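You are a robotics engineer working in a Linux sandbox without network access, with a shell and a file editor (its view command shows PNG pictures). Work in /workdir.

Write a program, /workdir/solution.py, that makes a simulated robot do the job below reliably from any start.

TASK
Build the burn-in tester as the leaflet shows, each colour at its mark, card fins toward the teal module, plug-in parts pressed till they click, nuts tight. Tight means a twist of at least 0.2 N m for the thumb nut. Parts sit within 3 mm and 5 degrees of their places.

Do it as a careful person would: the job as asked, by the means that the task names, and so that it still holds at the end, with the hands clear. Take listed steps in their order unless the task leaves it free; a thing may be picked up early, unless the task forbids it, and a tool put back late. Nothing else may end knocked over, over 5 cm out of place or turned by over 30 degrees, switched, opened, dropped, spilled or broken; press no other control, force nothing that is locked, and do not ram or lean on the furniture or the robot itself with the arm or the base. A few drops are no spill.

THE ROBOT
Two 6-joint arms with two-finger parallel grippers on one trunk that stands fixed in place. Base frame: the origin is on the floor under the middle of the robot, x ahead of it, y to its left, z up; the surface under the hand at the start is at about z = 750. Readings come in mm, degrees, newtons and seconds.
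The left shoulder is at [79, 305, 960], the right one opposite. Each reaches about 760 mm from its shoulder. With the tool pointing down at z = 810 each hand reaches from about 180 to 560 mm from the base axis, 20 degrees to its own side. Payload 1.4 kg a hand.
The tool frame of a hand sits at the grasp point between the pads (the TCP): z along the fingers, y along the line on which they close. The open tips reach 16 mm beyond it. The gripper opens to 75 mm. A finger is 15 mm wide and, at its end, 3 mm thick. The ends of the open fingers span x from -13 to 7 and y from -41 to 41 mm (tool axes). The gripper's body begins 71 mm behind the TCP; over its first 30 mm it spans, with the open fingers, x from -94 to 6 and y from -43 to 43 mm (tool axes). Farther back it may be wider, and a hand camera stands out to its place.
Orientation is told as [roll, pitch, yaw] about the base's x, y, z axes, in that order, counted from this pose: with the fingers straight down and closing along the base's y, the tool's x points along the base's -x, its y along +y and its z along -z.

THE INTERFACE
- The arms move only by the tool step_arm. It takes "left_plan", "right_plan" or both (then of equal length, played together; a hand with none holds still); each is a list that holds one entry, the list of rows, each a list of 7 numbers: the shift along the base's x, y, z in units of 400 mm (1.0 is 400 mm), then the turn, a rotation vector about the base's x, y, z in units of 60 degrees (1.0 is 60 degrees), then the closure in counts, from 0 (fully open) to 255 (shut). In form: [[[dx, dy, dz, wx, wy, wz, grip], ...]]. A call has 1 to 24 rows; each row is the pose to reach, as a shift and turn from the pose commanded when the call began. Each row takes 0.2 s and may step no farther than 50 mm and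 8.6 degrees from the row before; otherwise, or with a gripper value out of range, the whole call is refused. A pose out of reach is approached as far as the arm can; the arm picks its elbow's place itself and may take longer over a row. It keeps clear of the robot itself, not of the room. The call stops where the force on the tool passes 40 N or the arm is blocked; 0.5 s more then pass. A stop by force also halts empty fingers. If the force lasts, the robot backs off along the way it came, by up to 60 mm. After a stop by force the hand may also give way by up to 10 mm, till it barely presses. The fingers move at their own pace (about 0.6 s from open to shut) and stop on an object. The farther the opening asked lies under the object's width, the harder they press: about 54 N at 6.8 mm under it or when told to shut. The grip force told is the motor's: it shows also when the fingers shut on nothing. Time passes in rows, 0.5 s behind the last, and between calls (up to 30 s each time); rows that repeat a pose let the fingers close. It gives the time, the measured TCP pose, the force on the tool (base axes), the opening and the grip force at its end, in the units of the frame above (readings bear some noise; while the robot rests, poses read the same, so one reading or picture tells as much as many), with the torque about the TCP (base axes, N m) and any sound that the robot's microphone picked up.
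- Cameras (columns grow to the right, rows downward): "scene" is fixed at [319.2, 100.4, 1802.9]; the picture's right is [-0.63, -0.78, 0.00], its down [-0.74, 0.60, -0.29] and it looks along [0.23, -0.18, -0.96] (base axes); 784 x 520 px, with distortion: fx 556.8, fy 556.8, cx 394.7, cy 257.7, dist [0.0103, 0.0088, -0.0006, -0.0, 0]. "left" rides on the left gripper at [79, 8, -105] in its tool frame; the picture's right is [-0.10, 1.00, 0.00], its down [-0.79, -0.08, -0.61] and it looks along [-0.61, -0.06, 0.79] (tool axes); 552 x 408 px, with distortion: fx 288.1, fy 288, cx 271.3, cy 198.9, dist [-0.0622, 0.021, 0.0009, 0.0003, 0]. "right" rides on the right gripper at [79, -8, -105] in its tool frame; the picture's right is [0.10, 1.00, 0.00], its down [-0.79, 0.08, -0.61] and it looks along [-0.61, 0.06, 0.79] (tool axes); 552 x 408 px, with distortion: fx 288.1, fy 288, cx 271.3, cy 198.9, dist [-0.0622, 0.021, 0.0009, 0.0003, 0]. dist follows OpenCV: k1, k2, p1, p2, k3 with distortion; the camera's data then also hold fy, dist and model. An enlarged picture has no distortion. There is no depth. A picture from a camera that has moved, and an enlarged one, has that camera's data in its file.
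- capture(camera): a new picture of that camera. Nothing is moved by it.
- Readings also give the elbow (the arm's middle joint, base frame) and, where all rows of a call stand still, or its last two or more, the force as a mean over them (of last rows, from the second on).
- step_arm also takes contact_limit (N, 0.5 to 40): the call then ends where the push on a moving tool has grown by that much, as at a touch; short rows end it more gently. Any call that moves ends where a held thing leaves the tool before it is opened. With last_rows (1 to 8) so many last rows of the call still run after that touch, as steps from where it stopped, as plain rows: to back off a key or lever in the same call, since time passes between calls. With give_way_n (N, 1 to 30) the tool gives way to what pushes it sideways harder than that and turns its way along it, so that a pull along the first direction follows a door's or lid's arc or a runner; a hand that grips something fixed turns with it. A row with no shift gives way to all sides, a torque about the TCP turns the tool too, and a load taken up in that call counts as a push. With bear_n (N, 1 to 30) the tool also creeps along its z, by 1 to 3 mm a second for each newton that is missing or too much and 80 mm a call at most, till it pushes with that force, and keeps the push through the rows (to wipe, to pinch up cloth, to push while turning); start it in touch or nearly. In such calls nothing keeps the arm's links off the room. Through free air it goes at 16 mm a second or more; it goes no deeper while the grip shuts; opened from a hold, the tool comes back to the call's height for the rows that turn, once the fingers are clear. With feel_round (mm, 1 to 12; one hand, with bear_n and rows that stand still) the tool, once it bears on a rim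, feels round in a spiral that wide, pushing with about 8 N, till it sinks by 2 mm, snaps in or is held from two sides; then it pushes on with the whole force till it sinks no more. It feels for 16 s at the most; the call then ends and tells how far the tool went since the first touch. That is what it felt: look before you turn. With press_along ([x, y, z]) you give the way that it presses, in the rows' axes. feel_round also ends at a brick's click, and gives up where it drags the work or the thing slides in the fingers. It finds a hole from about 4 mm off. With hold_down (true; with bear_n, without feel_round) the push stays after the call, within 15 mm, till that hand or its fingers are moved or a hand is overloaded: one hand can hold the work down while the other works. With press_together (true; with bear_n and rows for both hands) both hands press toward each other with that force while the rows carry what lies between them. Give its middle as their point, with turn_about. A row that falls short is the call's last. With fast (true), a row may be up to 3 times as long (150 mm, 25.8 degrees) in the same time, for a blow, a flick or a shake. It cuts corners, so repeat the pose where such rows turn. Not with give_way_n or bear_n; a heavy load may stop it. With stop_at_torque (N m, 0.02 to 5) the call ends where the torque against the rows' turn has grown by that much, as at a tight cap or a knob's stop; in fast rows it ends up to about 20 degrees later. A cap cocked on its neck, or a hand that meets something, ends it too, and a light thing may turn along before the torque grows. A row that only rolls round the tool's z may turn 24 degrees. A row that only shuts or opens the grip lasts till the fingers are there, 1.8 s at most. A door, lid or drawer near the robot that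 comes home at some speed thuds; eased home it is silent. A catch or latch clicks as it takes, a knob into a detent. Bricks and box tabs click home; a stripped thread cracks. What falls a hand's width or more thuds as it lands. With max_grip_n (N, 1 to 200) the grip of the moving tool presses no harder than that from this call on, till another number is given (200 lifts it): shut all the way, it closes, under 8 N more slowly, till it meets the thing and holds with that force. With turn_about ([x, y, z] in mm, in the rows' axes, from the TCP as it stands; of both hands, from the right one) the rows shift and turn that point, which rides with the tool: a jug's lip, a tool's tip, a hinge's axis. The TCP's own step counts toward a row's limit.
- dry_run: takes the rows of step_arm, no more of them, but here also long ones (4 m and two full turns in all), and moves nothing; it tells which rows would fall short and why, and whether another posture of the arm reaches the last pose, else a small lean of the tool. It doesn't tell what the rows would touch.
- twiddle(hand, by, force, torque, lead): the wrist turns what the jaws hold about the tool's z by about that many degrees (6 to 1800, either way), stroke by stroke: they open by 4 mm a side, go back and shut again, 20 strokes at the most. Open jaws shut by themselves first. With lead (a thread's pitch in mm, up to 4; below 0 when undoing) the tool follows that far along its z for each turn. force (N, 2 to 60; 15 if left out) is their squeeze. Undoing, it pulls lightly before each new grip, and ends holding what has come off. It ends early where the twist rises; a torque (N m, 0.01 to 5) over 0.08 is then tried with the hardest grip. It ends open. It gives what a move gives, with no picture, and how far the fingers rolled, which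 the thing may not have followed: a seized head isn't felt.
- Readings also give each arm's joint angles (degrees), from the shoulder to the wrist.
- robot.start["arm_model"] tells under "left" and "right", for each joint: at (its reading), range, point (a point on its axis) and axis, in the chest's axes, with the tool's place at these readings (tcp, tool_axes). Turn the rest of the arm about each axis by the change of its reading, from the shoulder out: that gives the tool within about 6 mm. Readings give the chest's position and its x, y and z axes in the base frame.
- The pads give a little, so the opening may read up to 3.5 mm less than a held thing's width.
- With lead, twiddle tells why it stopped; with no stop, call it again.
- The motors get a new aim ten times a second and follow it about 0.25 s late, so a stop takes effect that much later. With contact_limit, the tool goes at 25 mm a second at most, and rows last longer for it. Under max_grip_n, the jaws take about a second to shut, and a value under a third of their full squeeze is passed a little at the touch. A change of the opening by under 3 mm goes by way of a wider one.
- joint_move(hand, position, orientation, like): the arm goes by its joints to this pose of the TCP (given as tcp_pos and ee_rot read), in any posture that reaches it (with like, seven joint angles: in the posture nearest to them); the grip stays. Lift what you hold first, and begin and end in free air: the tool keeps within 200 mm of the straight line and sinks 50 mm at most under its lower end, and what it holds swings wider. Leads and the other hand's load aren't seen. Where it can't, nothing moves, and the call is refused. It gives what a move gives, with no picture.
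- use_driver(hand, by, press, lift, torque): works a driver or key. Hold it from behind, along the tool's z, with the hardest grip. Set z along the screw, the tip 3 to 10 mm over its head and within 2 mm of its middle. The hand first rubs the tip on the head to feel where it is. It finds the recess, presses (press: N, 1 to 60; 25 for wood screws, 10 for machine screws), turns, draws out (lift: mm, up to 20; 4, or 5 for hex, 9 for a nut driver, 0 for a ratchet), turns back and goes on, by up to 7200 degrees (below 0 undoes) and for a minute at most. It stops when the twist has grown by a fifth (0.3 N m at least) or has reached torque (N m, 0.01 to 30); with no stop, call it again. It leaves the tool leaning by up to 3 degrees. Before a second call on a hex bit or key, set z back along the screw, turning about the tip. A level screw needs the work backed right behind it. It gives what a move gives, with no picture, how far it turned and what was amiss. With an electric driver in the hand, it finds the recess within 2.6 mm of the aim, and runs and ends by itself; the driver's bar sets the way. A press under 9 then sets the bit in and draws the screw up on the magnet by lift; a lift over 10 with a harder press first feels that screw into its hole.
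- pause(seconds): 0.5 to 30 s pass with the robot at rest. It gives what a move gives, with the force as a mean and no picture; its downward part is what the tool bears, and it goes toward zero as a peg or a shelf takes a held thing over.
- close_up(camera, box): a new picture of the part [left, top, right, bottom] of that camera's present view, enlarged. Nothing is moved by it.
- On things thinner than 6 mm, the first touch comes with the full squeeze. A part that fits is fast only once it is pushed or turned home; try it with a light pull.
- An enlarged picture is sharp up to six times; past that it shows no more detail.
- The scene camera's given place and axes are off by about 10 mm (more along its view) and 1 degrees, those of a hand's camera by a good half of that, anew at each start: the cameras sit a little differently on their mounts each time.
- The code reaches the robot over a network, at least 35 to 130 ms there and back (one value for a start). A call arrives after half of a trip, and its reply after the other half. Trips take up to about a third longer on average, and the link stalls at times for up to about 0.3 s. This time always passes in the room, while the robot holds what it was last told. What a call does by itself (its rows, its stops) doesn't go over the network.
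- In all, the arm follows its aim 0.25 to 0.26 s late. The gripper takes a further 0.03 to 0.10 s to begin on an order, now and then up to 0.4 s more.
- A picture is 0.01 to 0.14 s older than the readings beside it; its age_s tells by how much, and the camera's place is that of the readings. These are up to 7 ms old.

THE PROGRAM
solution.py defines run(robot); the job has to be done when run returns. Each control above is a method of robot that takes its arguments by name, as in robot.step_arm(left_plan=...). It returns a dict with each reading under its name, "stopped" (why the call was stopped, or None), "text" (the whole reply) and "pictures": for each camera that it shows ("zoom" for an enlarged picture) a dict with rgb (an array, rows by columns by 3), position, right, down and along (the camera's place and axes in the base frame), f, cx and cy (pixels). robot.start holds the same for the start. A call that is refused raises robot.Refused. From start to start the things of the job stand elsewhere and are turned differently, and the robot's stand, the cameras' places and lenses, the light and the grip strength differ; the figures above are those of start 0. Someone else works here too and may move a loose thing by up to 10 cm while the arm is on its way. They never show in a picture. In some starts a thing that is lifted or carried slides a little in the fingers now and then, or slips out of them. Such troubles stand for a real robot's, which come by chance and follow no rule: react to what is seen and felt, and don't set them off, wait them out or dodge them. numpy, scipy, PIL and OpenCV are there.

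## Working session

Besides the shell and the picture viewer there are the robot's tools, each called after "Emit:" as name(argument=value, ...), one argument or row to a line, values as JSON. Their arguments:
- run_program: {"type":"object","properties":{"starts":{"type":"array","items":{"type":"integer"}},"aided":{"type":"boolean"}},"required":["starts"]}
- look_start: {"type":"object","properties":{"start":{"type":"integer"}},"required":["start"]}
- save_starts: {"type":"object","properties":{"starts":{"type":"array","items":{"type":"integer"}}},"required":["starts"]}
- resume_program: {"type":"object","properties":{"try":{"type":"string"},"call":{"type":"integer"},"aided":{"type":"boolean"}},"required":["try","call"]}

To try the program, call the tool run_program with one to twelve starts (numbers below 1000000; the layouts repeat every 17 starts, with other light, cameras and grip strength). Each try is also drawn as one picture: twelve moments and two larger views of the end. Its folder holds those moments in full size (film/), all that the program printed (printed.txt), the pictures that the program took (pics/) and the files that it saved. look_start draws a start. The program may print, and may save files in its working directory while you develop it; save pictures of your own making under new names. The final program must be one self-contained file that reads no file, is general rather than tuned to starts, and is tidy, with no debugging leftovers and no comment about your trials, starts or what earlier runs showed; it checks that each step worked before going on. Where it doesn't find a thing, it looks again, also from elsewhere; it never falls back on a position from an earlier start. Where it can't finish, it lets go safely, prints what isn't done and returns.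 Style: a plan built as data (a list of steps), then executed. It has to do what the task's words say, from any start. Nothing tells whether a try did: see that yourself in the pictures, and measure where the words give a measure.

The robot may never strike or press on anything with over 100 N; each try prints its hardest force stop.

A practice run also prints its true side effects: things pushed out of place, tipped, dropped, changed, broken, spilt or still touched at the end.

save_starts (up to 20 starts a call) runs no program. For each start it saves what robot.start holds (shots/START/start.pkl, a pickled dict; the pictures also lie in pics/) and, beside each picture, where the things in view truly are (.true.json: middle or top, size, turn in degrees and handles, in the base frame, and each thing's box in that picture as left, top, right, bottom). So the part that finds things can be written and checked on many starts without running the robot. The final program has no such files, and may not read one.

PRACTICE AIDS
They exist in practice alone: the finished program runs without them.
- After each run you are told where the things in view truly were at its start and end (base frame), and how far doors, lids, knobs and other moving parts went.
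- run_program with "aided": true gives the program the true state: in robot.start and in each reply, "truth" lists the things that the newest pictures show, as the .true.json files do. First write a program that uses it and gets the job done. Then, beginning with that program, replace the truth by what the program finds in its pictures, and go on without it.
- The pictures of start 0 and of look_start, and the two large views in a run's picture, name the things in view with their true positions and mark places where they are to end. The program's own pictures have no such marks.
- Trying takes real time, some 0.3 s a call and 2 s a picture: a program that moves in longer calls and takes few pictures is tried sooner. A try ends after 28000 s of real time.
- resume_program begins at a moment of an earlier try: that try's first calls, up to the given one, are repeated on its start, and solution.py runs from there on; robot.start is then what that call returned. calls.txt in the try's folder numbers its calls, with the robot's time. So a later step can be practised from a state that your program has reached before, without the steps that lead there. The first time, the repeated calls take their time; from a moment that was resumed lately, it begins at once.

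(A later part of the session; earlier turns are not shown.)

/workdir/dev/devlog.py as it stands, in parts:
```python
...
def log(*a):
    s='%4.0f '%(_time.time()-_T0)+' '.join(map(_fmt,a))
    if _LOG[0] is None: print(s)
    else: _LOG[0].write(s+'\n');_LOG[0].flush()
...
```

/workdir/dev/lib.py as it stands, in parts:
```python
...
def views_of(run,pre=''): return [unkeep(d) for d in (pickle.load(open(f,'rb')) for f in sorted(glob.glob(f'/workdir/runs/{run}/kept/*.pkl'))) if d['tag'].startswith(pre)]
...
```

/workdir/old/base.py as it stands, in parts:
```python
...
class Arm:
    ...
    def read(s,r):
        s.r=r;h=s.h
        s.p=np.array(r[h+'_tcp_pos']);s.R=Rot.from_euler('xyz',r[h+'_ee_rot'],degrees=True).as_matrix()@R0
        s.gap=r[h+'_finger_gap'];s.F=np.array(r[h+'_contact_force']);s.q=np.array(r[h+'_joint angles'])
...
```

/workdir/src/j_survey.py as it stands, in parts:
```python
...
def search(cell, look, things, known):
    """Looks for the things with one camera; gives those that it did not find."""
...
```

View /workdir/pics/m.png

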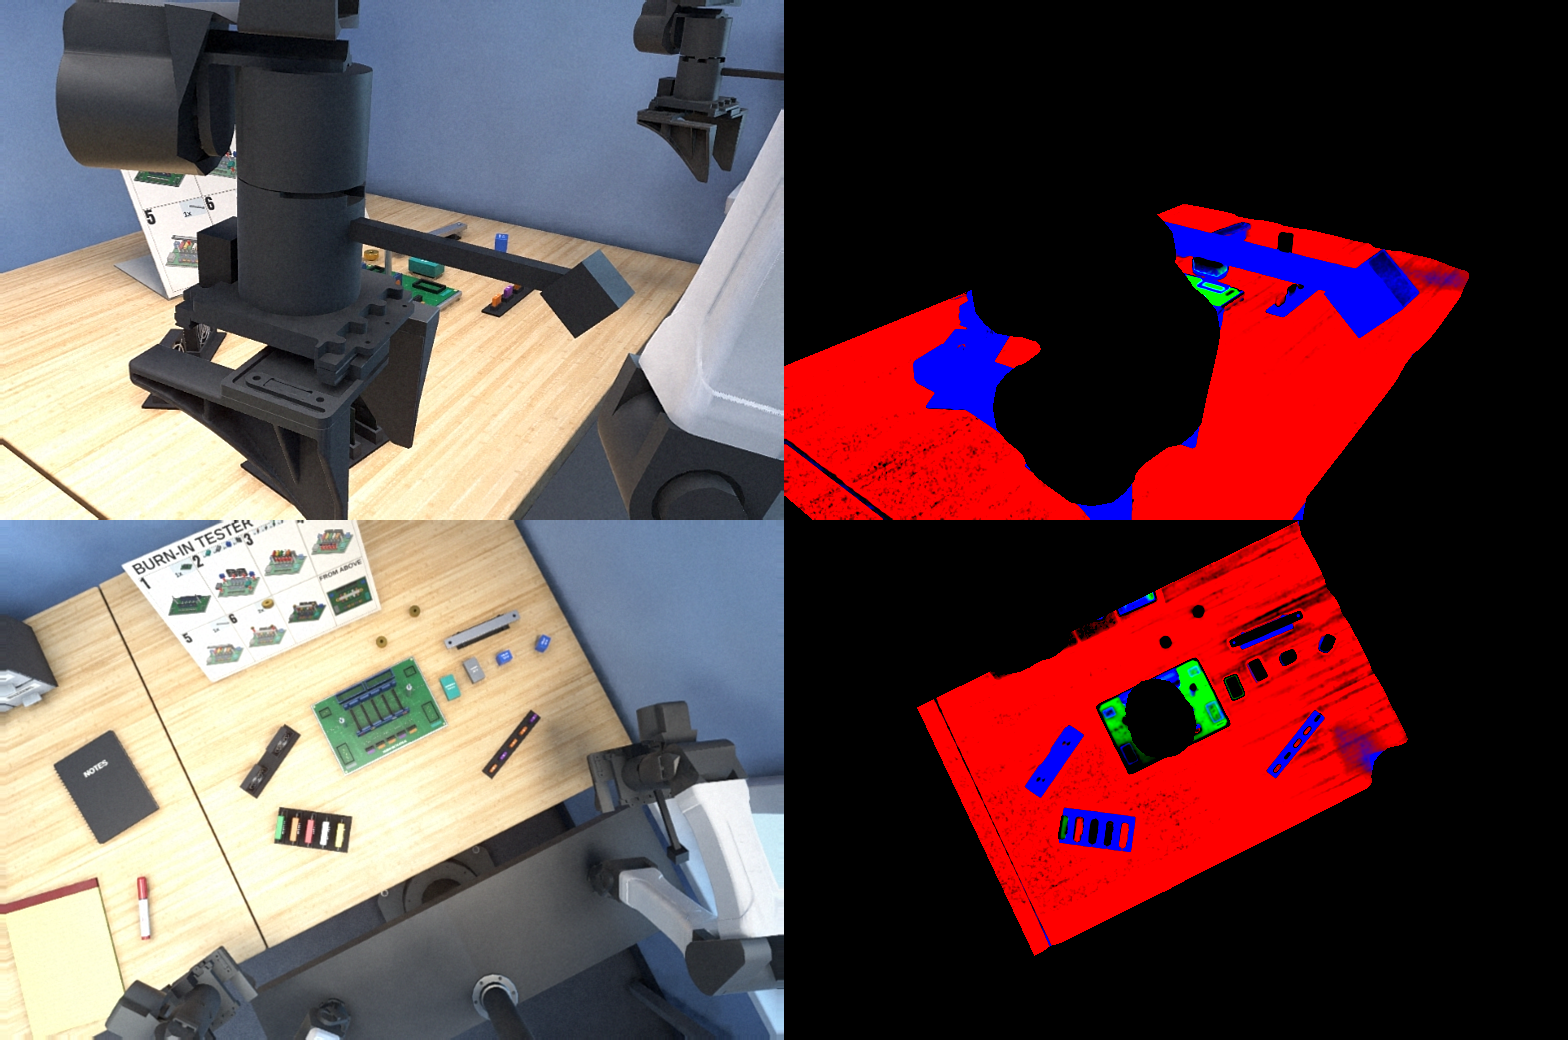

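Emit:
save_starts(
  starts=[1000,1001,1002,1003,1004,1005,1006,1007,1008,1009,1010,1011,1012,1013,1014,1015,1016,1017,1018,1019],
)

```text
shots/1000: start.pkl, pics/000_scene.true.json, pics/000_right.true.json, pics/000_left.true.json
shots/1001: start.pkl, pics/000_scene.true.json, pics/000_right.true.json, pics/000_left.true.json
shots/1002: start.pkl, pics/000_scene.true.json, pics/000_right.true.json, pics/000_left.true.json
shots/1003: start.pkl, pics/000_scene.true.json, pics/000_right.true.json, pics/000_left.true.json
shots/1004: start.pkl, pics/000_scene.true.json, pics/000_right.true.json, pics/000_left.true.json
shots/1005: start.pkl, pics/000_scene.true.json, pics/000_right.true.json, pics/000_left.true.json
shots/1006: start.pkl, pics/000_scene.true.json, pics/000_right.true.json, pics/000_left.true.json
shots/1007: start.pkl, pics/000_scene.true.json, pics/000_right.true.json, pics/000_left.true.json
shots/1008: start.pkl, pics/000_scene.true.json, pics/000_right.true.json, pics/000_left.true.json
shots/1009: start.pkl, pics/000_scene.true.json, pics/000_right.true.json, pics/000_left.true.json
shots/1010: start.pkl, pics/000_scene.true.json, pics/000_right.true.json, pics/000_left.true.json
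shots/1011: start.pkl, pics/000_scene.true.json, pics/000_right.true.json, pics/000_left.true.json
shots/1012: start.pkl, pics/000_scene.true.json, pics/000_right.true.json, pics/000_left.true.json
shots/1013: start.pkl, pics/000_scene.true.json, pics/000_right.true.json, pics/000_left.true.json
shots/1014: start.pkl, pics/000_scene.true.json, pics/000_right.true.json, pics/000_left.true.json
shots/1015: start.pkl, pics/000_scene.true.json, pics/000_right.true.json, pics/000_left.true.json
shots/1016: start.pkl, pics/000_scene.true.json, pics/000_right.true.json, pics/000_left.true.json
shots/1017: start.pkl, pics/000_scene.true.json, pics/000_right.true.json, pics/000_left.true.json
shots/1018: start.pkl, pics/000_scene.true.json, pics/000_right.true.json, pics/000_left.true.json
shots/1019: start.pkl, pics/000_scene.true.json, pics/000_right.true.json, pics/000_left.true.json
```

```bash
cd /workdir; ls shots | tr '\n' ' '; grep -n "STEP 17" -A75 runs/035_start54/log.txt | grep -v "  miss\|  locate" | cut -c1-170 | head -70
```

```text
0 1 10 1000 1001 1002 1003 1004 1005 1006 1007 1008 1009 1010 1011 1012 1013 1014 1015 1016 1017 1018 1019 11 12 13 14 15 16 2 3 4 5 6 7 8 9 569:1118 #### STEP 17 fit fuse 3 of 5
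570-1118 CHECKPOINT 17 457
571-1118 ==  orange fuse right 5.10 12 0.00
573-1125 inspect orange fuse right 0.96 84 [-3.4 -0.8 -0.5 -1.0 0.2 -4.8]
577-1128  at [0.6 0.4 -0.5 0.2 0.2 0.3] [-1.0 0.3 0.5]
578-1129  gripped [0.3 0.3 -1.0 0.2 0.2 -0.1] 4.50
579-1131  lifted 4.50
581-1137  in hand 1.00 41 [-0.7 -0.1 -1.8 0.2 0.0 0.0]
582-1138 right chassis 0.85 354 [-0.5 1.1 -0.9 0.1 0.2 0.0] 1.58
585-1145  in hand 1.00 40 [-0.7 0.1 -1.6 0.8 0.0 0.4]
586-1145 right chassis 0.81 409 [-0.6 0.8 -1.0 0.2 0.0 0.0] 2.56
593-1159  settled [0.0 0.0 0.0] [-0.1 -0.6 12.1 0.0 0.1 -0.1]
594-1163  down [0.4 0.0 4.9 0.0 0.1 -0.2] [-1.3 0.3 4.0] 6
595-1166  press [-0.9 -0.1 1.8 0.0 0.5 0.3] [0.6 0.9 8.0] 0
596-1170  press [-2.3 -1.1 -2.3 0.0 0.9 0.3] [-0.9 -0.8 11.4] 1
597-1173  hops 0
599-1178 right chassis 0.86 445 [0.9 -0.4 -0.2 0.1 0.0 -0.1] 0.90
600-1178  SEATED orange fuse 1.00 [-0.8 -0.1 -0.3 -0.3 1.7 0.1]
601-1178  RESULT [] [341.8 -67.7 773.6]
602-1178 #### STEP 18 fit fuse 2 of 5
603-1178 CHECKPOINT 18 482
604-1178 ==  orange fuse right 5.10 12 0.00
606-1184 inspect orange fuse right 0.41 43 [13.6 -1.2 -0.1 0.4 1.7 -4.5]
607-1185 inspect orange fuse right 0.43 45 [12.2 -17.8 -0.2 0.6 1.5 -4.6]
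608-1185 TROUBLE fit fuse 2 of 5 the orange fuse is not where it was
618-1221 ==  orange fuse right 5.10 12 0.00
620-1227 inspect orange fuse right 0.46 42 [0.3 -1.6 -0.3 0.2 1.5 0.2]
624-1230  at [0.8 0.8 -0.2 0.1 -0.0 -0.1] [-2.8 -0.2 1.3]
625-1231  gripped [-0.0 2.3 -1.3 0.4 -0.1 0.2] 0.00
626-1231 TROUBLE fit fuse 2 of 5 the fingers missed the orange fuse
636-1278  spots orange fuse 0.83 [376.9 -419.0 757.5] 0.76 [264.9 -350.3 757.5] 0.25 [464.9 -376.2 764.6] 0.15 [667.2 -453.1 764.6]
639-1292   anyhow orange fuse 3.12 1.86 0.87 0.95 [0.1 0.3 0.1 10.9 -2.9 2.7] [385.3 -425.3 7.4 -115.3 15.0 122.0]
640-1293   anyhow orange fuse 3.11 1.85 0.87 0.95 [0.1 0.4 0.1 11.1 -2.6 2.6] [385.3 -425.3 7.4 -114.7 14.4 122.1]
641-1293   anyhow orange fuse 3.22 1.85 0.88 0.92 [0.5 0.5 -0.8 5.0 -3.0 1.6] [385.2 -425.3 8.0 -15.6 -86.6 -9.5]
642-1294   anyhow orange fuse 3.20 1.83 0.87 0.90 [0.5 0.8 -0.7 5.2 -3.4 1.7] [385.2 -425.4 8.0 -117.9 23.3 123.7]
643-1294   anyhow orange fuse 3.20 1.82 0.87 0.88 [0.3 0.4 -0.2 4.1 -3.7 1.6] [385.2 -425.4 8.0 -118.3 24.1 123.7]
644-1295   anyhow orange fuse 1.48 1.64 0.63 0.46 [1.6 -0.3 -3.9 -16.8 25.7 -22.4] [383.1 -421.2 22.0 117.7 -60.5 -86.2]
```

```bash
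cd /workdir; grep -n "fuse\|lane" runs/035_start54/log.txt | grep -v "anyhow\|in hand" | cut -c1-150 | head -42; grep -v "capture\|close_up" runs/035_start54/trace.txt | grep -i "heard\|blocked\|reach\|stop" | grep -v snap | cut -c1-300 | head -20
```

```text
21:  74 marks {'module': ('grey', 'teal'), 'card': ('red', 'yellow', 'green', 'white', 'orange'), 'fuse': ('purple', 'orange', 'orange', 'purple', 'or
33: 123   locate fuse strip 0.86 0.92 0.97 1005 [446.7 -358.0 -0.4 -0.0 -0.0 -0.9]
45: 141 lane 25.63 25.63 0
64: 217   locate fuse strip 0.96 0.96 0.97 1000 [446.7 -358.0 -0.4 -0.0 -0.0 -0.9]
503:1004 #### STEP 15 fit fuse 5 of 5
505:1004 ==  orange fuse right 5.10 12 0.00
508:1015 inspect orange fuse right 0.96 84 [-0.6 0.2 0.2 -1.1 -0.0 0.1]
538:1070  SEATED orange fuse 0.90 [-0.9 -0.2 -0.5 -0.6 1.9 -0.3]
540:1070 #### STEP 16 fit fuse 4 of 5
542:1070 ==  purple fuse right 5.10 12 0.00
544:1075 inspect purple fuse right 0.69 74 [-5.6 0.2 -0.7 -0.6 -0.4 -4.5]
567:1118  SEATED purple fuse 0.95 [-1.1 -0.0 -0.1 -0.6 2.4 0.4]
569:1118 #### STEP 17 fit fuse 3 of 5
571:1118 ==  orange fuse right 5.10 12 0.00
573:1125 inspect orange fuse right 0.96 84 [-3.4 -0.8 -0.5 -1.0 0.2 -4.8]
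600:1178  SEATED orange fuse 1.00 [-0.8 -0.1 -0.3 -0.3 1.7 0.1]
602:1178 #### STEP 18 fit fuse 2 of 5
604:1178 ==  orange fuse right 5.10 12 0.00
606:1184 inspect orange fuse right 0.41 43 [13.6 -1.2 -0.1 0.4 1.7 -4.5]
607:1185 inspect orange fuse right 0.43 45 [12.2 -17.8 -0.2 0.6 1.5 -4.6]
608:1185 TROUBLE fit fuse 2 of 5 the orange fuse is not where it was
614:1213   locate fuse strip 0.72 0.83 0.76 680 [437.7 -357.7 -1.4 -0.2 0.2 -5.3]
618:1221 ==  orange fuse right 5.10 12 0.00
620:1227 inspect orange fuse right 0.46 42 [0.3 -1.6 -0.3 0.2 1.5 0.2]
626:1231 TROUBLE fit fuse 2 of 5 the fingers missed the orange fuse
632:1261   locate fuse strip 0.86 0.84 0.76 673 [437.6 -357.6 -1.0 -0.1 0.2 -5.3]
636:1278  spots orange fuse 0.83 [376.9 -419.0 757.5] 0.76 [264.9 -350.3 757.5] 0.25 [464.9 -376.2 764.6] 0.15 [667.2 -453.1 764.6]
645:1295  FOUND orange fuse 3.22 [376.0 -422.7 758.5] [-1.0 0.0 0.0]
647:1303 TROUBLE fit fuse 2 of 5 no hand can bring a fuse to its seat
651:1328   locate fuse strip 0.90 0.87 0.86 680 [437.6 -357.5 -0.7 -0.1 0.1 -5.3]
655:1335 TROUBLE fit fuse 2 of 5 no hand can bring a fuse to its seat
659:1357   locate fuse strip 0.90 0.87 0.86 679 [437.6 -357.5 -0.7 -0.1 0.1 -5.3]
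663:1365 TROUBLE fit fuse 2 of 5 no hand can bring a fuse to its seat
667:1390   locate fuse strip 0.90 0.87 0.86 679 [437.6 -357.5 -0.7 -0.1 0.1 -5.3]
671:1399 TROUBLE fit fuse 2 of 5 no hand can bring a fuse to its seat
675:1422   locate fuse strip 0.90 0.87 0.86 683 [437.6 -357.5 -0.7 -0.1 0.1 -5.3]
679:1430 TROUBLE fit fuse 2 of 5 no hand can bring a fuse to its seat
```

View /workdir/runs/035_start54/film.png

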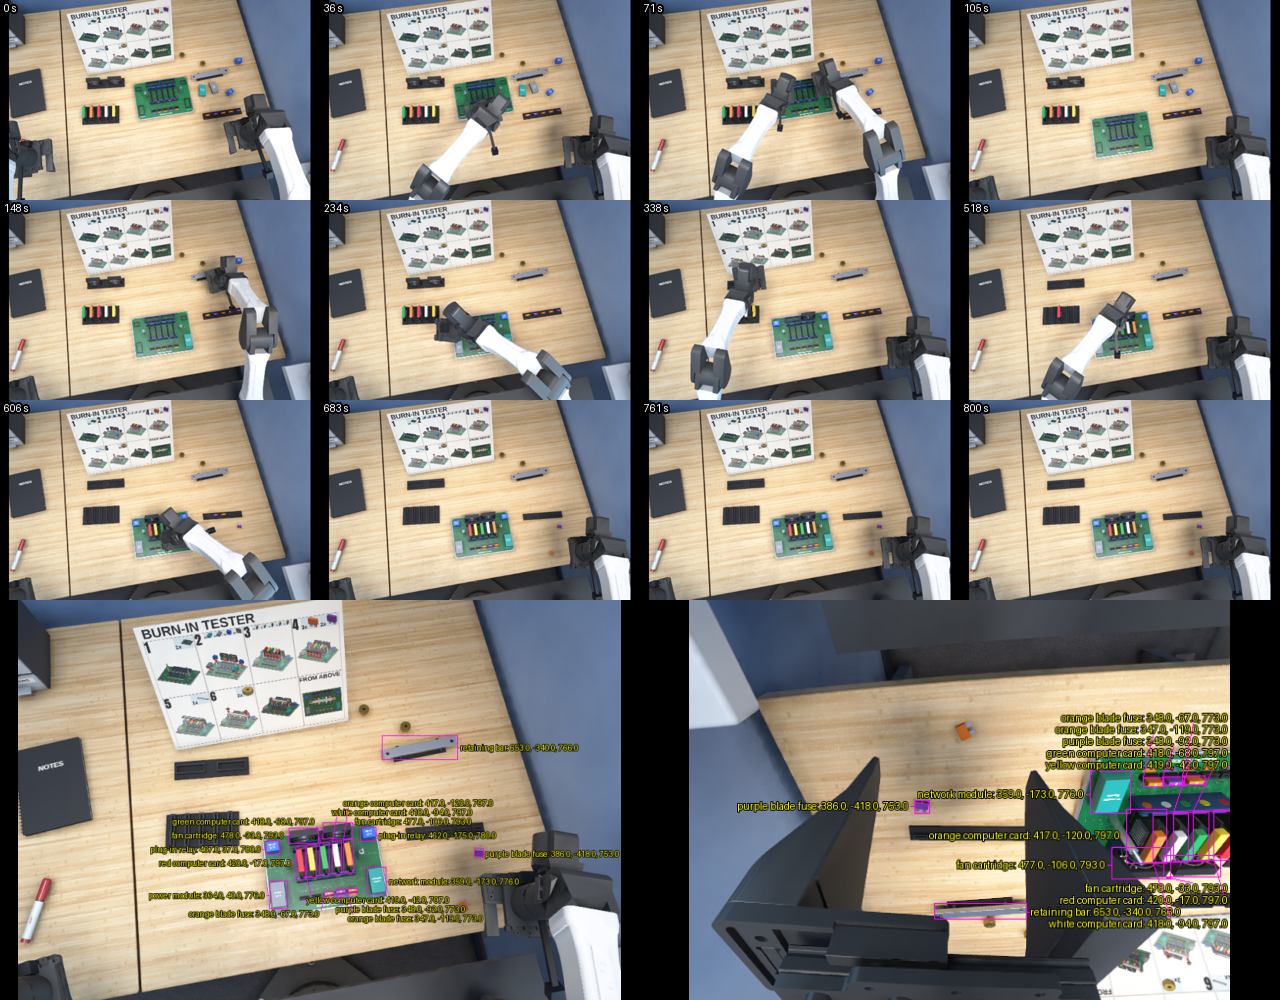

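```bash
cd /workdir; sed -n 503,568p runs/035_start54/log.txt | cut -c1-130 | grep -v "  miss"; awk '$1>=418 && $1<=470' runs/035_start54/trace.txt | grep step_arm | sed 's/step_arm {.right_plan.: //' | cut -c1-210 | head -42
```

```text
1004 #### STEP 15 fit fuse 5 of 5
1004 CHECKPOINT 15 407
1004 ==  orange fuse right 5.10 12 0.00
1015 inspect orange fuse right 0.96 84 [-0.6 0.2 0.2 -1.1 -0.0 0.1]
1017   resync right [-0.8 2.2 -0.8 0.3 0.3 0.2] [-2.5 -2.5 -4.0 -0.4 -0.4 -0.2]
1019  at [-1.5 0.6 -0.3 0.5 0.4 -0.0] [-2.6 0.2 -0.6]
1022  gripped [3.5 0.6 3.0 0.1 -0.6 0.0] 4.20
1024  lifted 4.20
1029  in hand 0.96 57 [0.2 -0.6 -0.1 1.3 -0.1 -0.2]
1030 right chassis 0.87 337 [-1.0 2.9 -0.4 0.4 0.5 0.1] 6.39
1035  in hand 0.90 58 [0.3 -0.6 -0.3 1.7 0.0 -0.1]
1037 right chassis 0.82 349 [0.2 0.3 -1.0 0.1 0.1 0.1] 1.26
1049  settled [0.0 0.0 0.0] [0.9 -0.2 11.4 -0.2 -0.3 0.1]
1052  down [1.2 1.0 6.5 0.1 -0.2 -0.0] [-1.0 -0.7 5.2] 4
1055  press [0.6 0.9 5.8 0.3 0.1 -0.1] [0.4 0.4 8.7] 0
1058  press [-0.7 0.7 4.7 0.3 0.4 -0.0] [-0.9 -1.5 14.5] 0
1061  press [-4.2 -0.3 -1.8 0.1 1.3 0.1] [-0.1 -0.1 17.2] 1
1064  hops 0
1070 right chassis 0.81 449 [0.3 0.1 0.7 0.3 -0.1 0.0] 1.59
1070  SEATED orange fuse 0.90 [-0.9 -0.2 -0.5 -0.6 1.9 -0.3]
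1070  RESULT [] [340.0 -119.8 773.6]
1070 #### STEP 16 fit fuse 4 of 5
1070 CHECKPOINT 16 436
1070 ==  purple fuse right 5.10 12 0.00
1075 inspect purple fuse right 0.69 74 [-5.6 0.2 -0.7 -0.6 -0.4 -4.5]
1078  at [0.2 0.0 0.3 -0.1 -0.1 0.0] [1.8 0.0 0.5]
1080  gripped [0.1 -0.1 0.0 -0.1 -0.0 0.0] 4.50
1082  lifted 4.50
1088  in hand 0.95 43 [-0.1 0.1 -0.5 -0.8 -0.0 -0.2]
1088 right chassis 0.87 377 [-0.8 1.3 -0.6 0.2 0.2 0.2] 2.54
1094  in hand 0.82 41 [-0.0 0.1 -0.3 0.5 0.2 0.1]
1094 right chassis 0.83 395 [0.0 0.1 -1.0 0.2 -0.1 -0.1] 1.72
1098  settled [0.0 0.0 0.0] [0.1 -0.1 10.9 0.3 0.2 -0.1]
1102  down [-1.4 1.3 4.8 0.1 0.3 0.2] [-1.7 -2.3 4.6] 5
1105  press [-2.6 1.2 1.1 -0.2 0.3 0.3] [3.0 1.1 6.6] 0
1108  press [-3.4 0.5 -2.0 -0.4 0.8 0.4] [1.2 0.2 12.1] 1
1111  hops 0
1118 right chassis 0.79 440 [-0.1 0.5 0.1 0.4 -0.1 -0.0] 2.71
1118  SEATED purple fuse 0.95 [-1.1 -0.0 -0.1 -0.6 2.4 0.4]
1118  RESULT [] [340.6 -93.7 773.6]
418 '11 rows to [-115.1, 152.0, 88.0, 1.5, 0.1, -1.1, 255.0]'} -> t586.5 [348.4, -128.8, 906.4] [-4.2, -12.6, 90.5] F[-0.8, -1.0, -1.8] T[0.06, -0.02, 0.05] g4.2/51.5 
420 '5 rows to [-2.5, 19.6, -79.7, 0.3, 2.7, 0.2, 255.0]'} -> t588.6 [343.6, -109.9, 831.2] [-2.1, -13.2, 90.2] F[-2.7, -3.0, 1.2] T[-0.07, 0.04, 0.02] g4.2/50.9 
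421 '3 rows to [4.3, -2.7, -14.2, -0.5, -0.4, -0.0, 255.0]'} -> t589.9 [347.3, -111.6, 817.1] [-2.1, -12.8, 90.1] F[-1.1, 0.4, 1.8] T[-0.04, 0.03, -0.01] g4.2/51.5 
423 '2 rows to [-0.1, 1.7, -6.1, 0.5, 0.5, 0.4, 255.0]'} -> t592.8 [348.1, -111.2, 810.4] [-1.7, -12.8, 90.4] F[-0.9, -0.3, 0.8] T[-0.02, 0.02, -0.04] g4.2/51.2 
424 '1 rows to [-1.3, 1.8, -2.7, 0.1, -0.0, -0.2, 255.0]'} -> t593.6 [348.0, -110.7, 806.2] [-1.9, -13.2, 90.3] F[3.7, 2.5, -0.2] T[-0.09, -0.01, 0.05] g4.2/51.0 
425 '2 rows to [0.7, -0.3, 4.2, -0.5, -0.3, 0.0, 255.0]'} -> t594.6 [349.2, -110.6, 811.5] [-2.2, -13.0, 90.4] F[0.5, 1.2, -0.8] T[0.02, 0.02, -0.05] g4.2/50.8 
426 '1 rows to [-1.4, 0.6, -3.5, 0.1, 0.3, 0.1, 255.0]'} -> t595.4 [347.5, -109.6, 807.4] [-1.9, -13.1, 90.5] F[-2.8, -2.1, 0.7] T[-0.07, -0.01, 0.02] g4.2/51.8 
427 '2 rows to [1.5, -1.7, 3.5, -0.3, -0.2, -0.3, 255.0]'} -> t596.4 [347.5, -110.4, 811.0] [-1.6, -12.7, 90.2] F[2.0, -0.5, 0.4] T[-0.01, 0.03, 0.01] g4.2/50.4 
428 '1 rows to [0.3, -0.2, -3.2, 0.2, -0.1, 0.3, 255.0]'} -> t597.2 [348.7, -110.4, 808.9] [-2.2, -12.8, 90.5] F[3.4, 3.3, -0.1] T[-0.06, 0.03, -0.03] g4.2/51.0 
429 '4 rows to [0.1, 0.3, -11.1, 0.4, 0.3, 0.0, 255.0]'} -> t598.7 [350.0, -109.6, 804.0] [-2.1, -13.1, 90.4] F[-1.0, -0.7, 5.2] T[-0.05, 0.06, 0.04] g4.2/50.8 
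430 '3 rows to [-15.3, -9.3, -10.0, -2.0, 3.6, -0.1, 255.0]'} -> t599.9 [349.5, -109.8, 803.2] [-1.8, -13.3, 90.3] F[0.4, 0.4, 8.7] T[-0.01, 0.04, -0.03] g4.2/51.0 
431 '3 rows to [-11.4, -7.0, -10.1, -1.4, 2.5, -0.0, 255.0]'} -> t601.1 [348.4, -109.9, 802.0] [-1.5, -13.3, 90.3] F[-0.9, -1.5, 14.5] T[-0.02, 0.03, 0.04] g4.2/50.4 
432 '3 rows to [-11.7, -7.2, -9.4, -1.4, 2.5, -0.1, 255.0]'} -> t602.4 [345.4, -110.7, 795.3] [-0.6, -13.1, 90.2] F[-0.1, -0.1, 17.2] T[-0.06, 0.13, -0.05] g4.2/51.2 heard: snap
433 '3 rows to [36.3, 24.4, 30.3, 5.0, -7.7, 0.2, 255.0]'} -> t603.6 [348.0, -110.6, 797.6] [-1.0, -13.2, 90.2] F[-4.3, -0.8, 4.3] T[-0.09, 0.03, -0.06] g4.2/50.7 
434 '1 rows to [0.0, 0.0, 0.0, 0.0, 0.0, 0.0, 213.9]'} -> t604.6 [347.5, -111.2, 796.0] [-0.8, -13.0, 90.0] F[-1.9, -0.4, 0.4] T[-0.05, -0.01, -0.03] g12.2/0.1 
435 '5 rows to [5.9, -12.6, 57.1, 0.2, -0.4, -0.2, 213.9]'} -> t606.3 [350.5, -121.9, 851.5] [-1.1, -13.2, 90.0] F[0.4, 0.3, -1.6] T[0.01, -0.02, -0.04] g12.2/0.2 
437 '11 rows to [104.2, -209.0, -19.4, -2.6, -1.5, 1.0, 196.9]'} -> t610.2 [457.7, -330.6, 839.6] [-3.1, -10.7, 91.7] F[-0.3, -0.1, 2.0] T[-0.01, 0.08, -0.03] g17.3/0.0 
439 '3 rows to [-7.1, 5.9, -26.1, -0.2, -0.1, -4.8, 196.9]'} -> t611.9 [451.4, -326.0, 812.9] [-3.3, -10.9, 86.9] F[0.8, -0.6, 1.1] T[0.02, 0.07, 0.01] g17.3/0.1 
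440 '2 rows to [-0.3, 1.9, -9.9, -0.2, 0.0, 0.0, 196.9]'} -> t612.9 [450.6, -324.7, 801.7] [-3.0, -10.7, 86.9] F[0.4, -0.1, 0.8] T[0.02, 0.04, 0.05] g17.3/0.0 
441 '3 rows to [0.5, 5.9, -18.8, 0.4, -0.2, 0.0, 196.9]'} -> t614.1 [451.6, -319.1, 783.7] [-3.4, -10.8, 87.0] F[1.8, 0.0, 0.5] T[-0.01, -0.02, 0.05] g17.3/0.1 
442 '1 rows to [0.0, 0.0, 0.0, 0.0, 0.0, 0.0, 255.0]', 'max_grip_n': 200} -> t615.2 [451.5, -319.2, 783.4] [-3.3, -10.8, 87.0] F[0.0, 0.0, 1.5] T[-0.04, -0.01, 0.03] g4.5/51.2 
443 '4 rows to [3.4, -0.6, 34.3, -0.0, -0.7, 0.0, 255.0]'} -> t616.6 [451.0, -320.3, 811.7] [-2.8, -10.8, 86.8] F[0.7, 0.7, -1.6] T[0.0, -0.03, -0.03] g4.5/51.1 
444 '12 rows to [-105.3, 215.5, 89.8, 2.3, -0.5, 3.4, 255.0]'} -> t619.7 [348.1, -104.2, 905.1] [-3.6, -13.2, 90.2] F[0.6, 0.5, 0.3] T[-0.02, -0.01, 0.01] g4.5/50.2 
446 '5 rows to [-2.0, 18.6, -80.5, -0.3, -0.0, -0.1, 255.0]'} -> t622.0 [345.8, -84.4, 826.5] [-4.4, -13.3, 90.5] F[1.6, 0.5, 2.1] T[-0.01, 0.06, 0.05] g4.5/50.7 
447 '2 rows to [1.5, -0.7, -13.1, 0.2, 0.2, -0.2, 255.0]'} -> t623.0 [348.1, -84.4, 813.3] [-4.1, -13.1, 90.3] F[0.1, 1.2, 1.0] T[-0.05, 0.02, -0.03] g4.5/51.0 
449 '2 rows to [0.2, 0.7, -5.0, 0.5, 1.0, 0.9, 255.0]'} -> t624.8 [347.5, -84.1, 807.7] [-3.2, -13.3, 90.7] F[-1.2, 0.5, 1.7] T[-0.05, 0.04, -0.04] g4.5/51.5 
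450 '1 rows to [-0.1, -0.5, -2.8, 0.1, 0.1, -0.1, 255.0]'} -> t625.6 [348.1, -84.7, 805.7] [-3.0, -13.8, 90.5] F[0.0, 0.1, 0.2] T[-0.02, 0.01, -0.02] g4.5/51.4 
451 '4 rows to [-0.5, 0.6, -10.6, -0.6, -0.4, 0.1, 255.0]'} -> t627.0 [346.8, -83.1, 799.6] [-2.9, -13.6, 90.7] F[-1.7, -2.3, 4.6] T[0.01, 0.08, 0.05] g4.5/51.5 
452 '3 rows to [-18.2, -11.0, -13.0, -2.5, 4.1, 0.1, 255.0]'} -> t628.2 [345.6, -82.9, 795.9] [-2.8, -13.3, 90.8] F[3.0, 1.1, 6.6] T[-0.02, 0.12, 0.02] g4.5/50.7 
453 '3 rows to [-11.8, -8.5, -10.7, -1.7, 2.6, -0.1, 255.0]'} -> t629.5 [345.0, -83.5, 792.7] [-2.3, -13.1, 90.8] F[1.2, 0.2, 12.1] T[0.02, 0.06, 0.0] g4.5/50.8 heard: snap
454 '3 rows to [28.5, 21.2, 24.5, 4.3, -5.9, 0.3, 255.0]'} -> t630.7 [347.5, -83.9, 794.7] [-2.7, -13.3, 90.7] F[-0.9, -0.4, -1.4] T[0.04, -0.01, -0.01] g4.5/51.0 
455 '1 rows to [0.0, 0.0, 0.0, 0.0, 0.0, 0.0, 213.9]'} -> t631.7 [346.9, -83.3, 794.7] [-2.7, -13.2, 90.8] F[-0.6, -1.0, 0.6] T[-0.03, -0.04, 0.0] g12.5/0.0 
456 '5 rows to [4.1, -11.7, 58.6, 0.4, -0.6, 0.0, 213.9]'} -> t633.3 [347.0, -93.3, 848.8] [-2.6, -13.1, 91.2] F[3.5, 2.2, -0.6] T[0.02, 0.0, 0.05] g12.5/0.1 
458 '13 rows to [100.7, -274.1, -18.8, -2.8, 0.2, 0.3, 196.9]'} -> t639.7 [451.1, -366.3, 836.2] [-2.8, -10.7, 91.3] F[0.4, 0.0, 2.3] T[-0.02, 0.06, -0.01] g17.4/0.0 
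460 '3 rows to [-4.6, 4.6, -24.7, -0.2, -0.1, -4.8, 196.9]'} -> t641.2 [446.3, -363.3, 810.2] [-3.3, -10.7, 86.5] F[3.2, -0.5, 1.0] T[0.02, 0.09, 0.0] g17.4/0.0 
461 '2 rows to [0.3, 1.8, -9.0, -0.1, 0.1, 0.1, 196.9]'} -> t642.2 [446.0, -361.5, 801.3] [-3.2, -10.5, 86.8] F[4.8, -0.2, 0.1] T[0.01, 0.02, 0.04] g17.4/0.0 
462 '3 rows to [0.9, 5.5, -19.3, 0.5, 0.0, -0.1, 196.9]'} -> t643.4 [447.9, -356.5, 781.6] [-2.9, -10.9, 86.9] F[-1.0, 0.3, 0.5] T[-0.01, 0.04, 0.04] g17.4/0.0 
463 '1 rows to [0.0, 0.0, 0.0, 0.0, 0.0, 0.0, 255.0]', 'max_grip_n': 200} -> t644.4 [447.6, -356.6, 781.1] [-2.9, -10.9, 86.5] F[-0.4, 0.0, 1.0] T[0.01, 0.02, -0.03] g4.5/50.9 
464 '4 rows to [3.3, -0.7, 33.8, -0.0, -0.7, -0.3, 255.0]'} -> t645.8 [447.8, -356.8, 809.2] [-2.9, -10.9, 86.3] F[0.5, -0.2, -1.7] T[-0.01, -0.03, 0.02] g4.5/51.1 
465 '14 rows to [-102.0, 279.8, 91.3, 2.4, -0.8, 3.8, 255.0]'} -> t649.4 [346.6, -77.9, 903.0] [-3.8, -13.3, 90.4] F[1.5, -0.2, 1.1] T[0.01, 0.04, 0.11] g4.5/51.4 
467 '5 rows to [-1.7, 20.1, -81.5, 0.1, 1.3, 0.3, 255.0]'} -> t651.6 [347.7, -57.4, 825.1] [-3.0, -13.6, 90.2] F[-3.4, -3.1, 0.9] T[-0.03, 0.06, 0.03] g4.5/50.9 
468 '2 rows to [0.4, -0.4, -13.6, -0.2, -0.4, 0.3, 255.0]'} -> t652.6 [347.8, -56.8, 811.4] [-3.0, -13.4, 90.5] F[-0.1, -0.2, 3.4] T[-0.02, 0.08, -0.01] g4.5/50.9 
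```

```bash
cd /workdir; awk '$1>=405 && $1<=418' runs/035_start54/trace.txt | sed 's/step_arm {.right_plan.: //' | cut -c1-230;  awk '$1>=480 && $1<=490' runs/035_start54/trace.txt | sed 's/step_arm {.right_plan.: //' | cut -c1-230; sed -n 503,516p runs/035_start54/log.txt; cat > /tmp/c2.py <<'E'
from h import *
V=[v for v in views_of('035_start54') if 'inspect' in v.tag and 'fuse' in v.tag]
ims=[cv2.resize(v.rgb[...,::-1],(414,306)) for v in V[:6]]
ims+=[ims[0]*0]*(6-len(ims))
cv2.imwrite('/workdir/pics/m.png',np.vstack([np.hstack(ims[:3]),np.hstack(ims[3:])]))
E
dev/py /tmp/c2.py
```

```text
405 step_arm {'left_plan': '1 rows to [0.0, 0.0, 0.0, 0.0, 0.0, 0.0, 191.4]'} -> t562.6 [419.9, -19.4, 834.3] [-0.6, -12.7, -2.3] F[0.3, -0.3, 0.3] T[0.03, 0.03, 0.01] g19.0/0.1 
406 step_arm {'left_plan': '5 rows to [-9.5, -0.2, 60.3, -0.2, -0.6, 0.2, 191.4]'} -> t564.2 [409.2, -17.1, 888.2] [-0.8, -12.8, -2.3] F[-0.8, 0.5, -1.9] T[-0.02, 0.01, -0.02] g19.0/0.1 
407 close_up {'camera': 'left', 'box': [93, 0, 420, 241]} -> 
408 step_arm {'left_plan': '23 rows to [-211.1, 419.3, 66.6, 1.1, 13.2, 11.4, 191.4]'} -> t570.8 [200.4, 399.4, 960.8] [1.3, -0.2, 8.9] F[1.9, -0.1, 0.1] T[0.03, 0.02, 0.02] g19.0/0.3 
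409 '20 rows to [251.8, 68.3, -124.4, 5.8, -7.7, 99.4, 196.9]'} -> t575.5 [458.5, -295.0, 839.0] [-2.5, -10.9, 91.2] F[1.0, 0.3, 0.9] T[0.02, 0.06, 0.0] g17.0/0.1 
410 close_up {'camera': 'right', 'box': [183, 53, 367, 189]} -> 
411 '3 rows to [-1.7, 5.0, -24.5, -0.3, -0.5, -0.3, 196.9]'} -> t576.9 [457.6, -288.1, 814.4] [-3.1, -10.9, 91.4] F[0.6, -0.3, 1.1] T[0.01, 0.01, 0.01] g17.0/0.1 
412 '2 rows to [-0.5, 1.0, -9.8, -0.2, -0.2, -0.0, 196.9]'} -> t577.9 [457.7, -289.2, 805.2] [-3.7, -10.5, 91.3] F[-5.3, 0.1, 1.6] T[-0.02, -0.04, -0.06] g17.0/0.0 
413 '4 rows to [-1.1, 8.1, -20.3, 0.8, 0.3, 0.2, 196.9]'} -> t579.3 [455.4, -282.0, 784.5] [-3.0, -11.4, 91.4] F[-2.6, 0.2, -0.6] T[-0.11, -0.09, -0.08] g17.0/0.1 
414 '2 rows to [1.4, -2.8, 4.5, -0.9, -0.3, -0.1, 196.9]'} -> t580.3 [455.3, -282.7, 785.9] [-3.2, -10.6, 91.6] F[-5.8, -1.8, 0.5] T[0.07, -0.07, 0.06] g17.0/0.1 
415 '1 rows to [3.1, 0.7, -1.0, 0.7, -0.4, -0.3, 196.9]'} -> t581.1 [458.3, -282.6, 786.0] [-3.4, -11.0, 91.3] F[-1.1, 0.1, 2.2] T[-0.05, 0.05, 0.03] g17.0/0.0 
416 '1 rows to [0.0, 0.0, 0.0, 0.0, 0.0, 0.0, 255.0]', 'max_grip_n': 200} -> t582.1 [460.4, -281.9, 788.1] [-4.0, -11.0, 91.6] F[-1.0, 0.3, 0.8] T[-0.01, 0.02, 0.01] g4.2/50.7 
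417 '4 rows to [3.5, 0.2, 35.7, 0.1, -1.0, 0.1, 255.0]'} -> t583.5 [459.6, -281.5, 817.5] [-4.1, -11.2, 91.6] F[3.1, 0.4, -1.7] T[0.0, -0.03, 0.01] g4.2/50.5 
418 '11 rows to [-115.1, 152.0, 88.0, 1.5, 0.1, -1.1, 255.0]'} -> t586.5 [348.4, -128.8, 906.4] [-4.2, -12.6, 90.5] F[-0.8, -1.0, -1.8] T[0.06, -0.02, 0.05] g4.2/51.5 
480 '1 rows to [0.0, 0.0, 0.0, 0.0, 0.0, 0.0, 213.9]'} -> t665.3 [347.9, -57.0, 792.6] [-2.0, -13.8, 91.0] F[-0.3, -0.5, -0.3] T[0.0, 0.0, -0.03] g12.5/0.0 
481 '5 rows to [5.4, -10.9, 59.0, 0.4, -0.3, 0.1, 213.9]'} -> t666.9 [350.0, -69.8, 849.1] [-2.3, -13.7, 91.0] F[1.8, 1.8, 0.1] T[-0.01, -0.02, -0.01] g12.5/0.2 
482 close_up {'camera': 'right', 'box': [156, 28, 407, 213]} -> 
483 '15 rows to [94.4, -336.4, -18.9, -3.7, -0.1, 0.3, 196.9]'} -> t671.6 [446.9, -406.2, 832.4] [-2.6, -9.9, 91.3] F[-5.1, 1.4, 1.5] T[0.0, 0.08, -0.04] g17.4/0.1 
484 close_up {'camera': 'right', 'box': [182, 58, 366, 194]} -> 
485 close_up {'camera': 'right', 'box': [110, 0, 448, 249]} -> 
486 step_arm {'left_plan': '3 rows to [2.1, 0.2, 0.8, 0.4, -0.0, -0.0, 191.4]'} -> t673.9 [200.0, 398.6, 961.0] [1.2, -0.1, 8.9] F[-2.7, -0.7, -3.1] T[0.03, -0.05, -0.06] g19.0/0.0 
487 '3 rows to [1.3, 0.6, 2.6, -0.4, -0.3, -0.0, 196.9]'} -> t675.3 [446.3, -403.8, 832.5] [-2.3, -10.0, 91.5] F[-0.6, 0.2, -0.4] T[-0.02, -0.03, 0.0] g17.4/0.1 
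488 '1 rows to [0.0, 0.0, 0.0, 0.0, 0.0, 0.0, 196.9]'} -> t676.1 [446.4, -403.9, 832.4] [-2.3, -10.0, 91.5] F[-0.4, -0.1, -0.2] T[0.0, -0.04, -0.01] g17.4/0.0 
489 '5 rows to [-0.1, -12.4, 56.9, -0.3, 0.1, 0.2, 196.9]'} -> t677.7 [446.7, -416.0, 888.6] [-2.0, -10.0, 91.7] F[-0.1, 0.2, -1.7] T[0.0, -0.05, 0.0] g17.4/0.1 
490 '21 rows to [-242.8, 53.3, 66.2, -5.2, 5.6, -100.2, 196.9]'} -> t682.6 [206.0, -363.1, 957.7] [-2.4, -3.2, -8.1] F[1.7, 0.3, 0.7] T[0.05, 0.0, 0.01] g17.4/0.0 
1004 #### STEP 15 fit fuse 5 of 5
1004 CHECKPOINT 15 407
1004 ==  orange fuse right 5.10 12 0.00
1009   miss left [-0.7 2.6 -2.1 -0.1 -0.0 0.2] [-2.6 -0.7 -0.4 -0.0 0.5 -0.0]
1013   miss right [-1.2 -0.2 -0.6 -0.1 -0.8 0.0] [-1.3 -1.7 -3.4 -0.3 0.3 -0.2]
1015 inspect orange fuse right 0.96 84 [-0.6 0.2 0.2 -1.1 -0.0 0.1]
1017   miss right [-0.8 -1.1 -0.2 -0.1 -0.3 0.0] [-2.0 -1.8 -3.8 -0.3 -0.3 -0.2]
1017   resync right [-0.8 2.2 -0.8 0.3 0.3 0.2] [-2.5 -2.5 -4.0 -0.4 -0.4 -0.2]
1019   miss right [1.5 -0.5 0.5 -0.5 -0.4 -0.0] [0.0 0.0 0.0 0.0 0.0 0.0]
1019  at [-1.5 0.6 -0.3 0.5 0.4 -0.0] [-2.6 0.2 -0.6]
1020   miss right [1.6 -0.7 3.0 0.3 -0.2 -0.2] [0.9 -0.3 0.3 -0.3 -0.3 -0.0]
1021   miss right [-1.4 0.1 -1.0 -0.1 -0.0 0.2] [1.9 -0.7 2.1 -0.2 -0.4 -0.1]
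1022  gripped [3.5 0.6 3.0 0.1 -0.6 0.0] 4.20
1024  lifted 4.20
```

View /workdir/pics/m.png

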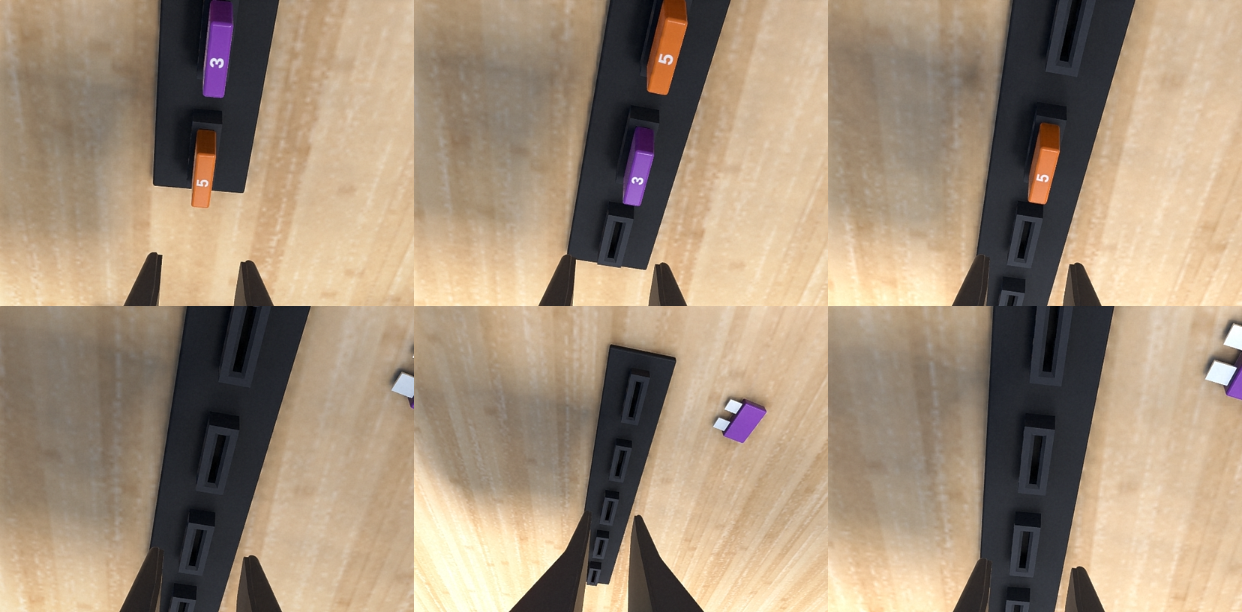

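```bash
cd /workdir; cat > /tmp/c3.py <<'E'
import re,glob,numpy as np
rows=[]
for f in sorted(glob.glob('/workdir/runs/03[015]_start*/log.txt')):
    L=open(f).read().split('\n');last=None;cur=None
    for l in L:
        m=re.search(r'inspect \w+ (fuse|card) \w+ ([\d.]+) \d+ \[(.*)\]',l)
        if m:
            v=np.array(m[3].split(),float);cur=m[1]
            if last and last[0]==cur: rows.append((f.split('/')[3],cur,last[1],last[2],v))
            last=None
        elif 'inspect' in l: cur=None;last=None
        m=re.search(r' at \[(.*?)\]',l)
        if m: at=np.array(m[1].split(),float)
        m=re.search(r'gripped \[(.*)\]',l)
        if m and cur: last=(cur,at,np.array(m[1].split(),float))
for kind in('fuse','card'):
    R=[r for r in rows if r[1]==kind];print(kind,len(R))
    g=np.array([r[3][:3] for r in R]);print('grip sd',g.std(0).round(2),'at sd',np.array([r[2][:3] for r in R]).std(0).round(2))
    for r in sorted(R,key=lambda r:-np.hypot(*r[3][:2]))[:9]: print(r[0],r[2][:3],r[3][:3],r[4][[0,1,5]])
    print(' by motion')
    for r in sorted(R,key=lambda r:-np.hypot(*r[4][:2]))[:9]: print(r[0],r[2][:3],r[3][:3],r[4][[0,1,5]])
E
dev/py /tmp/c3.py; grep -h TROUBLE runs/035_start{49,50,51,52,55,57,58,59,60}/log.txt; grep -c resync runs/035_start*/log.txt | tr '\n' ' '
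```

```text
fuse 131
grip sd [0.66 0.61 0.77] at sd [0.79 0.75 0.79]
035_start54 [-1.5  0.6 -0.3] [3.5 0.6 3. ] [-5.6  0.2 -4.5]
030_start28 [ 0.5  1.8 -0.1] [-0.1 -1.8  0. ] [-1.4 -3.1 -0.5]
030_start25 [ 0.2  1.2 -0.5] [ 0.5  1.7 -1.1] [ 0.4 -0.9 -0.1]
031_start45 [-0.5  0.9 -0.3] [-0.5  1.7 -0.2] [ 0.8  0.7 -3.1]
031_start46 [-0.1  1.1 -0.2] [1.3 1.2 0.3] [1.6 2.3 0.4]
031_start38 [-1.2 -0.1 -0.5] [-1.7 -0.3 -1.5] [-2.4 -0.7 -0.5]
035_start49 [-0.7  1.7 -1.2] [ 1.4 -0.9  0.5] [-0.4 -1.   0.1]
035_start60 [0.6 0.1 0.7] [ 1.6  0.3 -0.1] [1.4 0.2 0.3]
031_start43 [-0.   1.   0.9] [-0.6  1.5 -0.3] [ 0.7 -1.4  0.5]
 by motion
035_start54 [ 0.6  0.4 -0.5] [ 0.3  0.3 -1. ] [13.6 -1.2 -4.5]
035_start54 [-1.5  0.6 -0.3] [3.5 0.6 3. ] [-5.6  0.2 -4.5]
031_start45 [-0.5  0.9 -0.7] [-0.4  0.8 -0.7] [-3.4 -1.1  0.4]
035_start54 [0.2 0.  0.3] [ 0.1 -0.1  0. ] [-3.4 -0.8 -4.8]
031_start45 [ 0.  -0.4  0.3] [-0.4 -0.6 -0.3] [-3.1 -1.5  0.3]
030_start28 [ 0.5  1.8 -0.1] [-0.1 -1.8  0. ] [-1.4 -3.1 -0.5]
035_start52 [-0.7 -0.2  0.4] [-1.4 -0.3 -0.7] [-2.1 -2.6  0.3]
030_start26 [ 0.3 -1.   1.2] [-0.4  0.3  0.1] [-0.9 -3.2 -0.1]
030_start30 [ 0.5 -1.7 -0. ] [-0.3 -0.6  0.3] [ 0.4 -3.3 -0.1]
card 136
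grip sd [0.94 0.75 0.96] at sd [1.11 0.88 1.16]
030_start31 [1.8 0.7 2.7] [ 4.1 -0.4  3.5] [1.5 1.7 0.6]
031_start48 [-2.5  0.2 -1.8] [ 3.1 -1.7  1.9] [3.1 2.1 0.2]
035_start55 [-2.7  1.5 -1.2] [ 0.5  3.5 -0.1] [-0.3  3.1  0.6]
035_start50 [0.8 1.1 0.7] [3.  1.4 1.5] [-1.   2.3  0. ]
030_start25 [1.4 0.5 1.4] [2.5 1.2 2.5] [ 0.2  3.  -0.5]
035_start52 [-1.5 -0.7 -0.9] [2.4 0.8 1.9] [ 0.6  1.4 -0. ]
030_start26 [1.1 0.1 1. ] [ 2.2 -1.1  1.8] [-1.7  1.5 -0.1]
031_start44 [1.1 0.1 0.6] [1.9 1.4 0.9] [-2.1  5.2 -0.8]
035_start57 [ 1.4  0.  -0.4] [ 2.1 -0.7  0.3] [ 1.7 -2.5 -1. ]
 by motion
030_start26 [ 2.  -0.1  0.5] [1.  1.3 1.6] [2.2 5.5 0.1]
035_start49 [ 0.2 -0.2  1.3] [1.3 1.5 2. ] [ 0.4  5.6 -0.7]
031_start44 [1.1 0.1 0.6] [1.9 1.4 0.9] [-2.1  5.2 -0.8]
035_start55 [-0.7 -1.3  0.5] [0.6 1.9 1.4] [ 0.2  5.6 -0.1]
031_start38 [-0.8 -0.7 -2.1] [0.1 2.  0.4] [0.  5.4 0.2]
031_start42 [ 0.5 -0.9  0.9] [-1.4  1.5  0.7] [-0.3  5.1 -0.6]
031_start44 [-0.3 -0.8  0.8] [0.5 0.9 1.3] [ 2.8  4.2 -1. ]
035_start50 [ 0.8 -0.1  0.9] [1.6 1.1 1.7] [ 1.   4.9 -0. ]
030_start30 [0.2 0.4 0.6] [1.  0.2 0.9] [4.8 1.4 0.1]
1456 TROUBLE tighten nut 2 of 2 the chassis is not where it was
1329 TROUBLE fit nut 2 of 2 the nut has moved
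1863 TROUBLE fit nut 1 of 2 the nut slipped out of the fingers
runs/035_start49/log.txt:18 runs/035_start50/log.txt:9 runs/035_start51/log.txt:15 runs/035_start52/log.txt:17 runs/035_start53/log.txt:0 runs/035_start54/log.txt:9 runs/035_start55/log.txt:20 runs/035_start56/log.txt:7 runs/035_start57/log.txt:14 runs/035_start58/log.txt:14 runs/035_start59/log.txt:12 runs/035_start60/log.txt:6 
```

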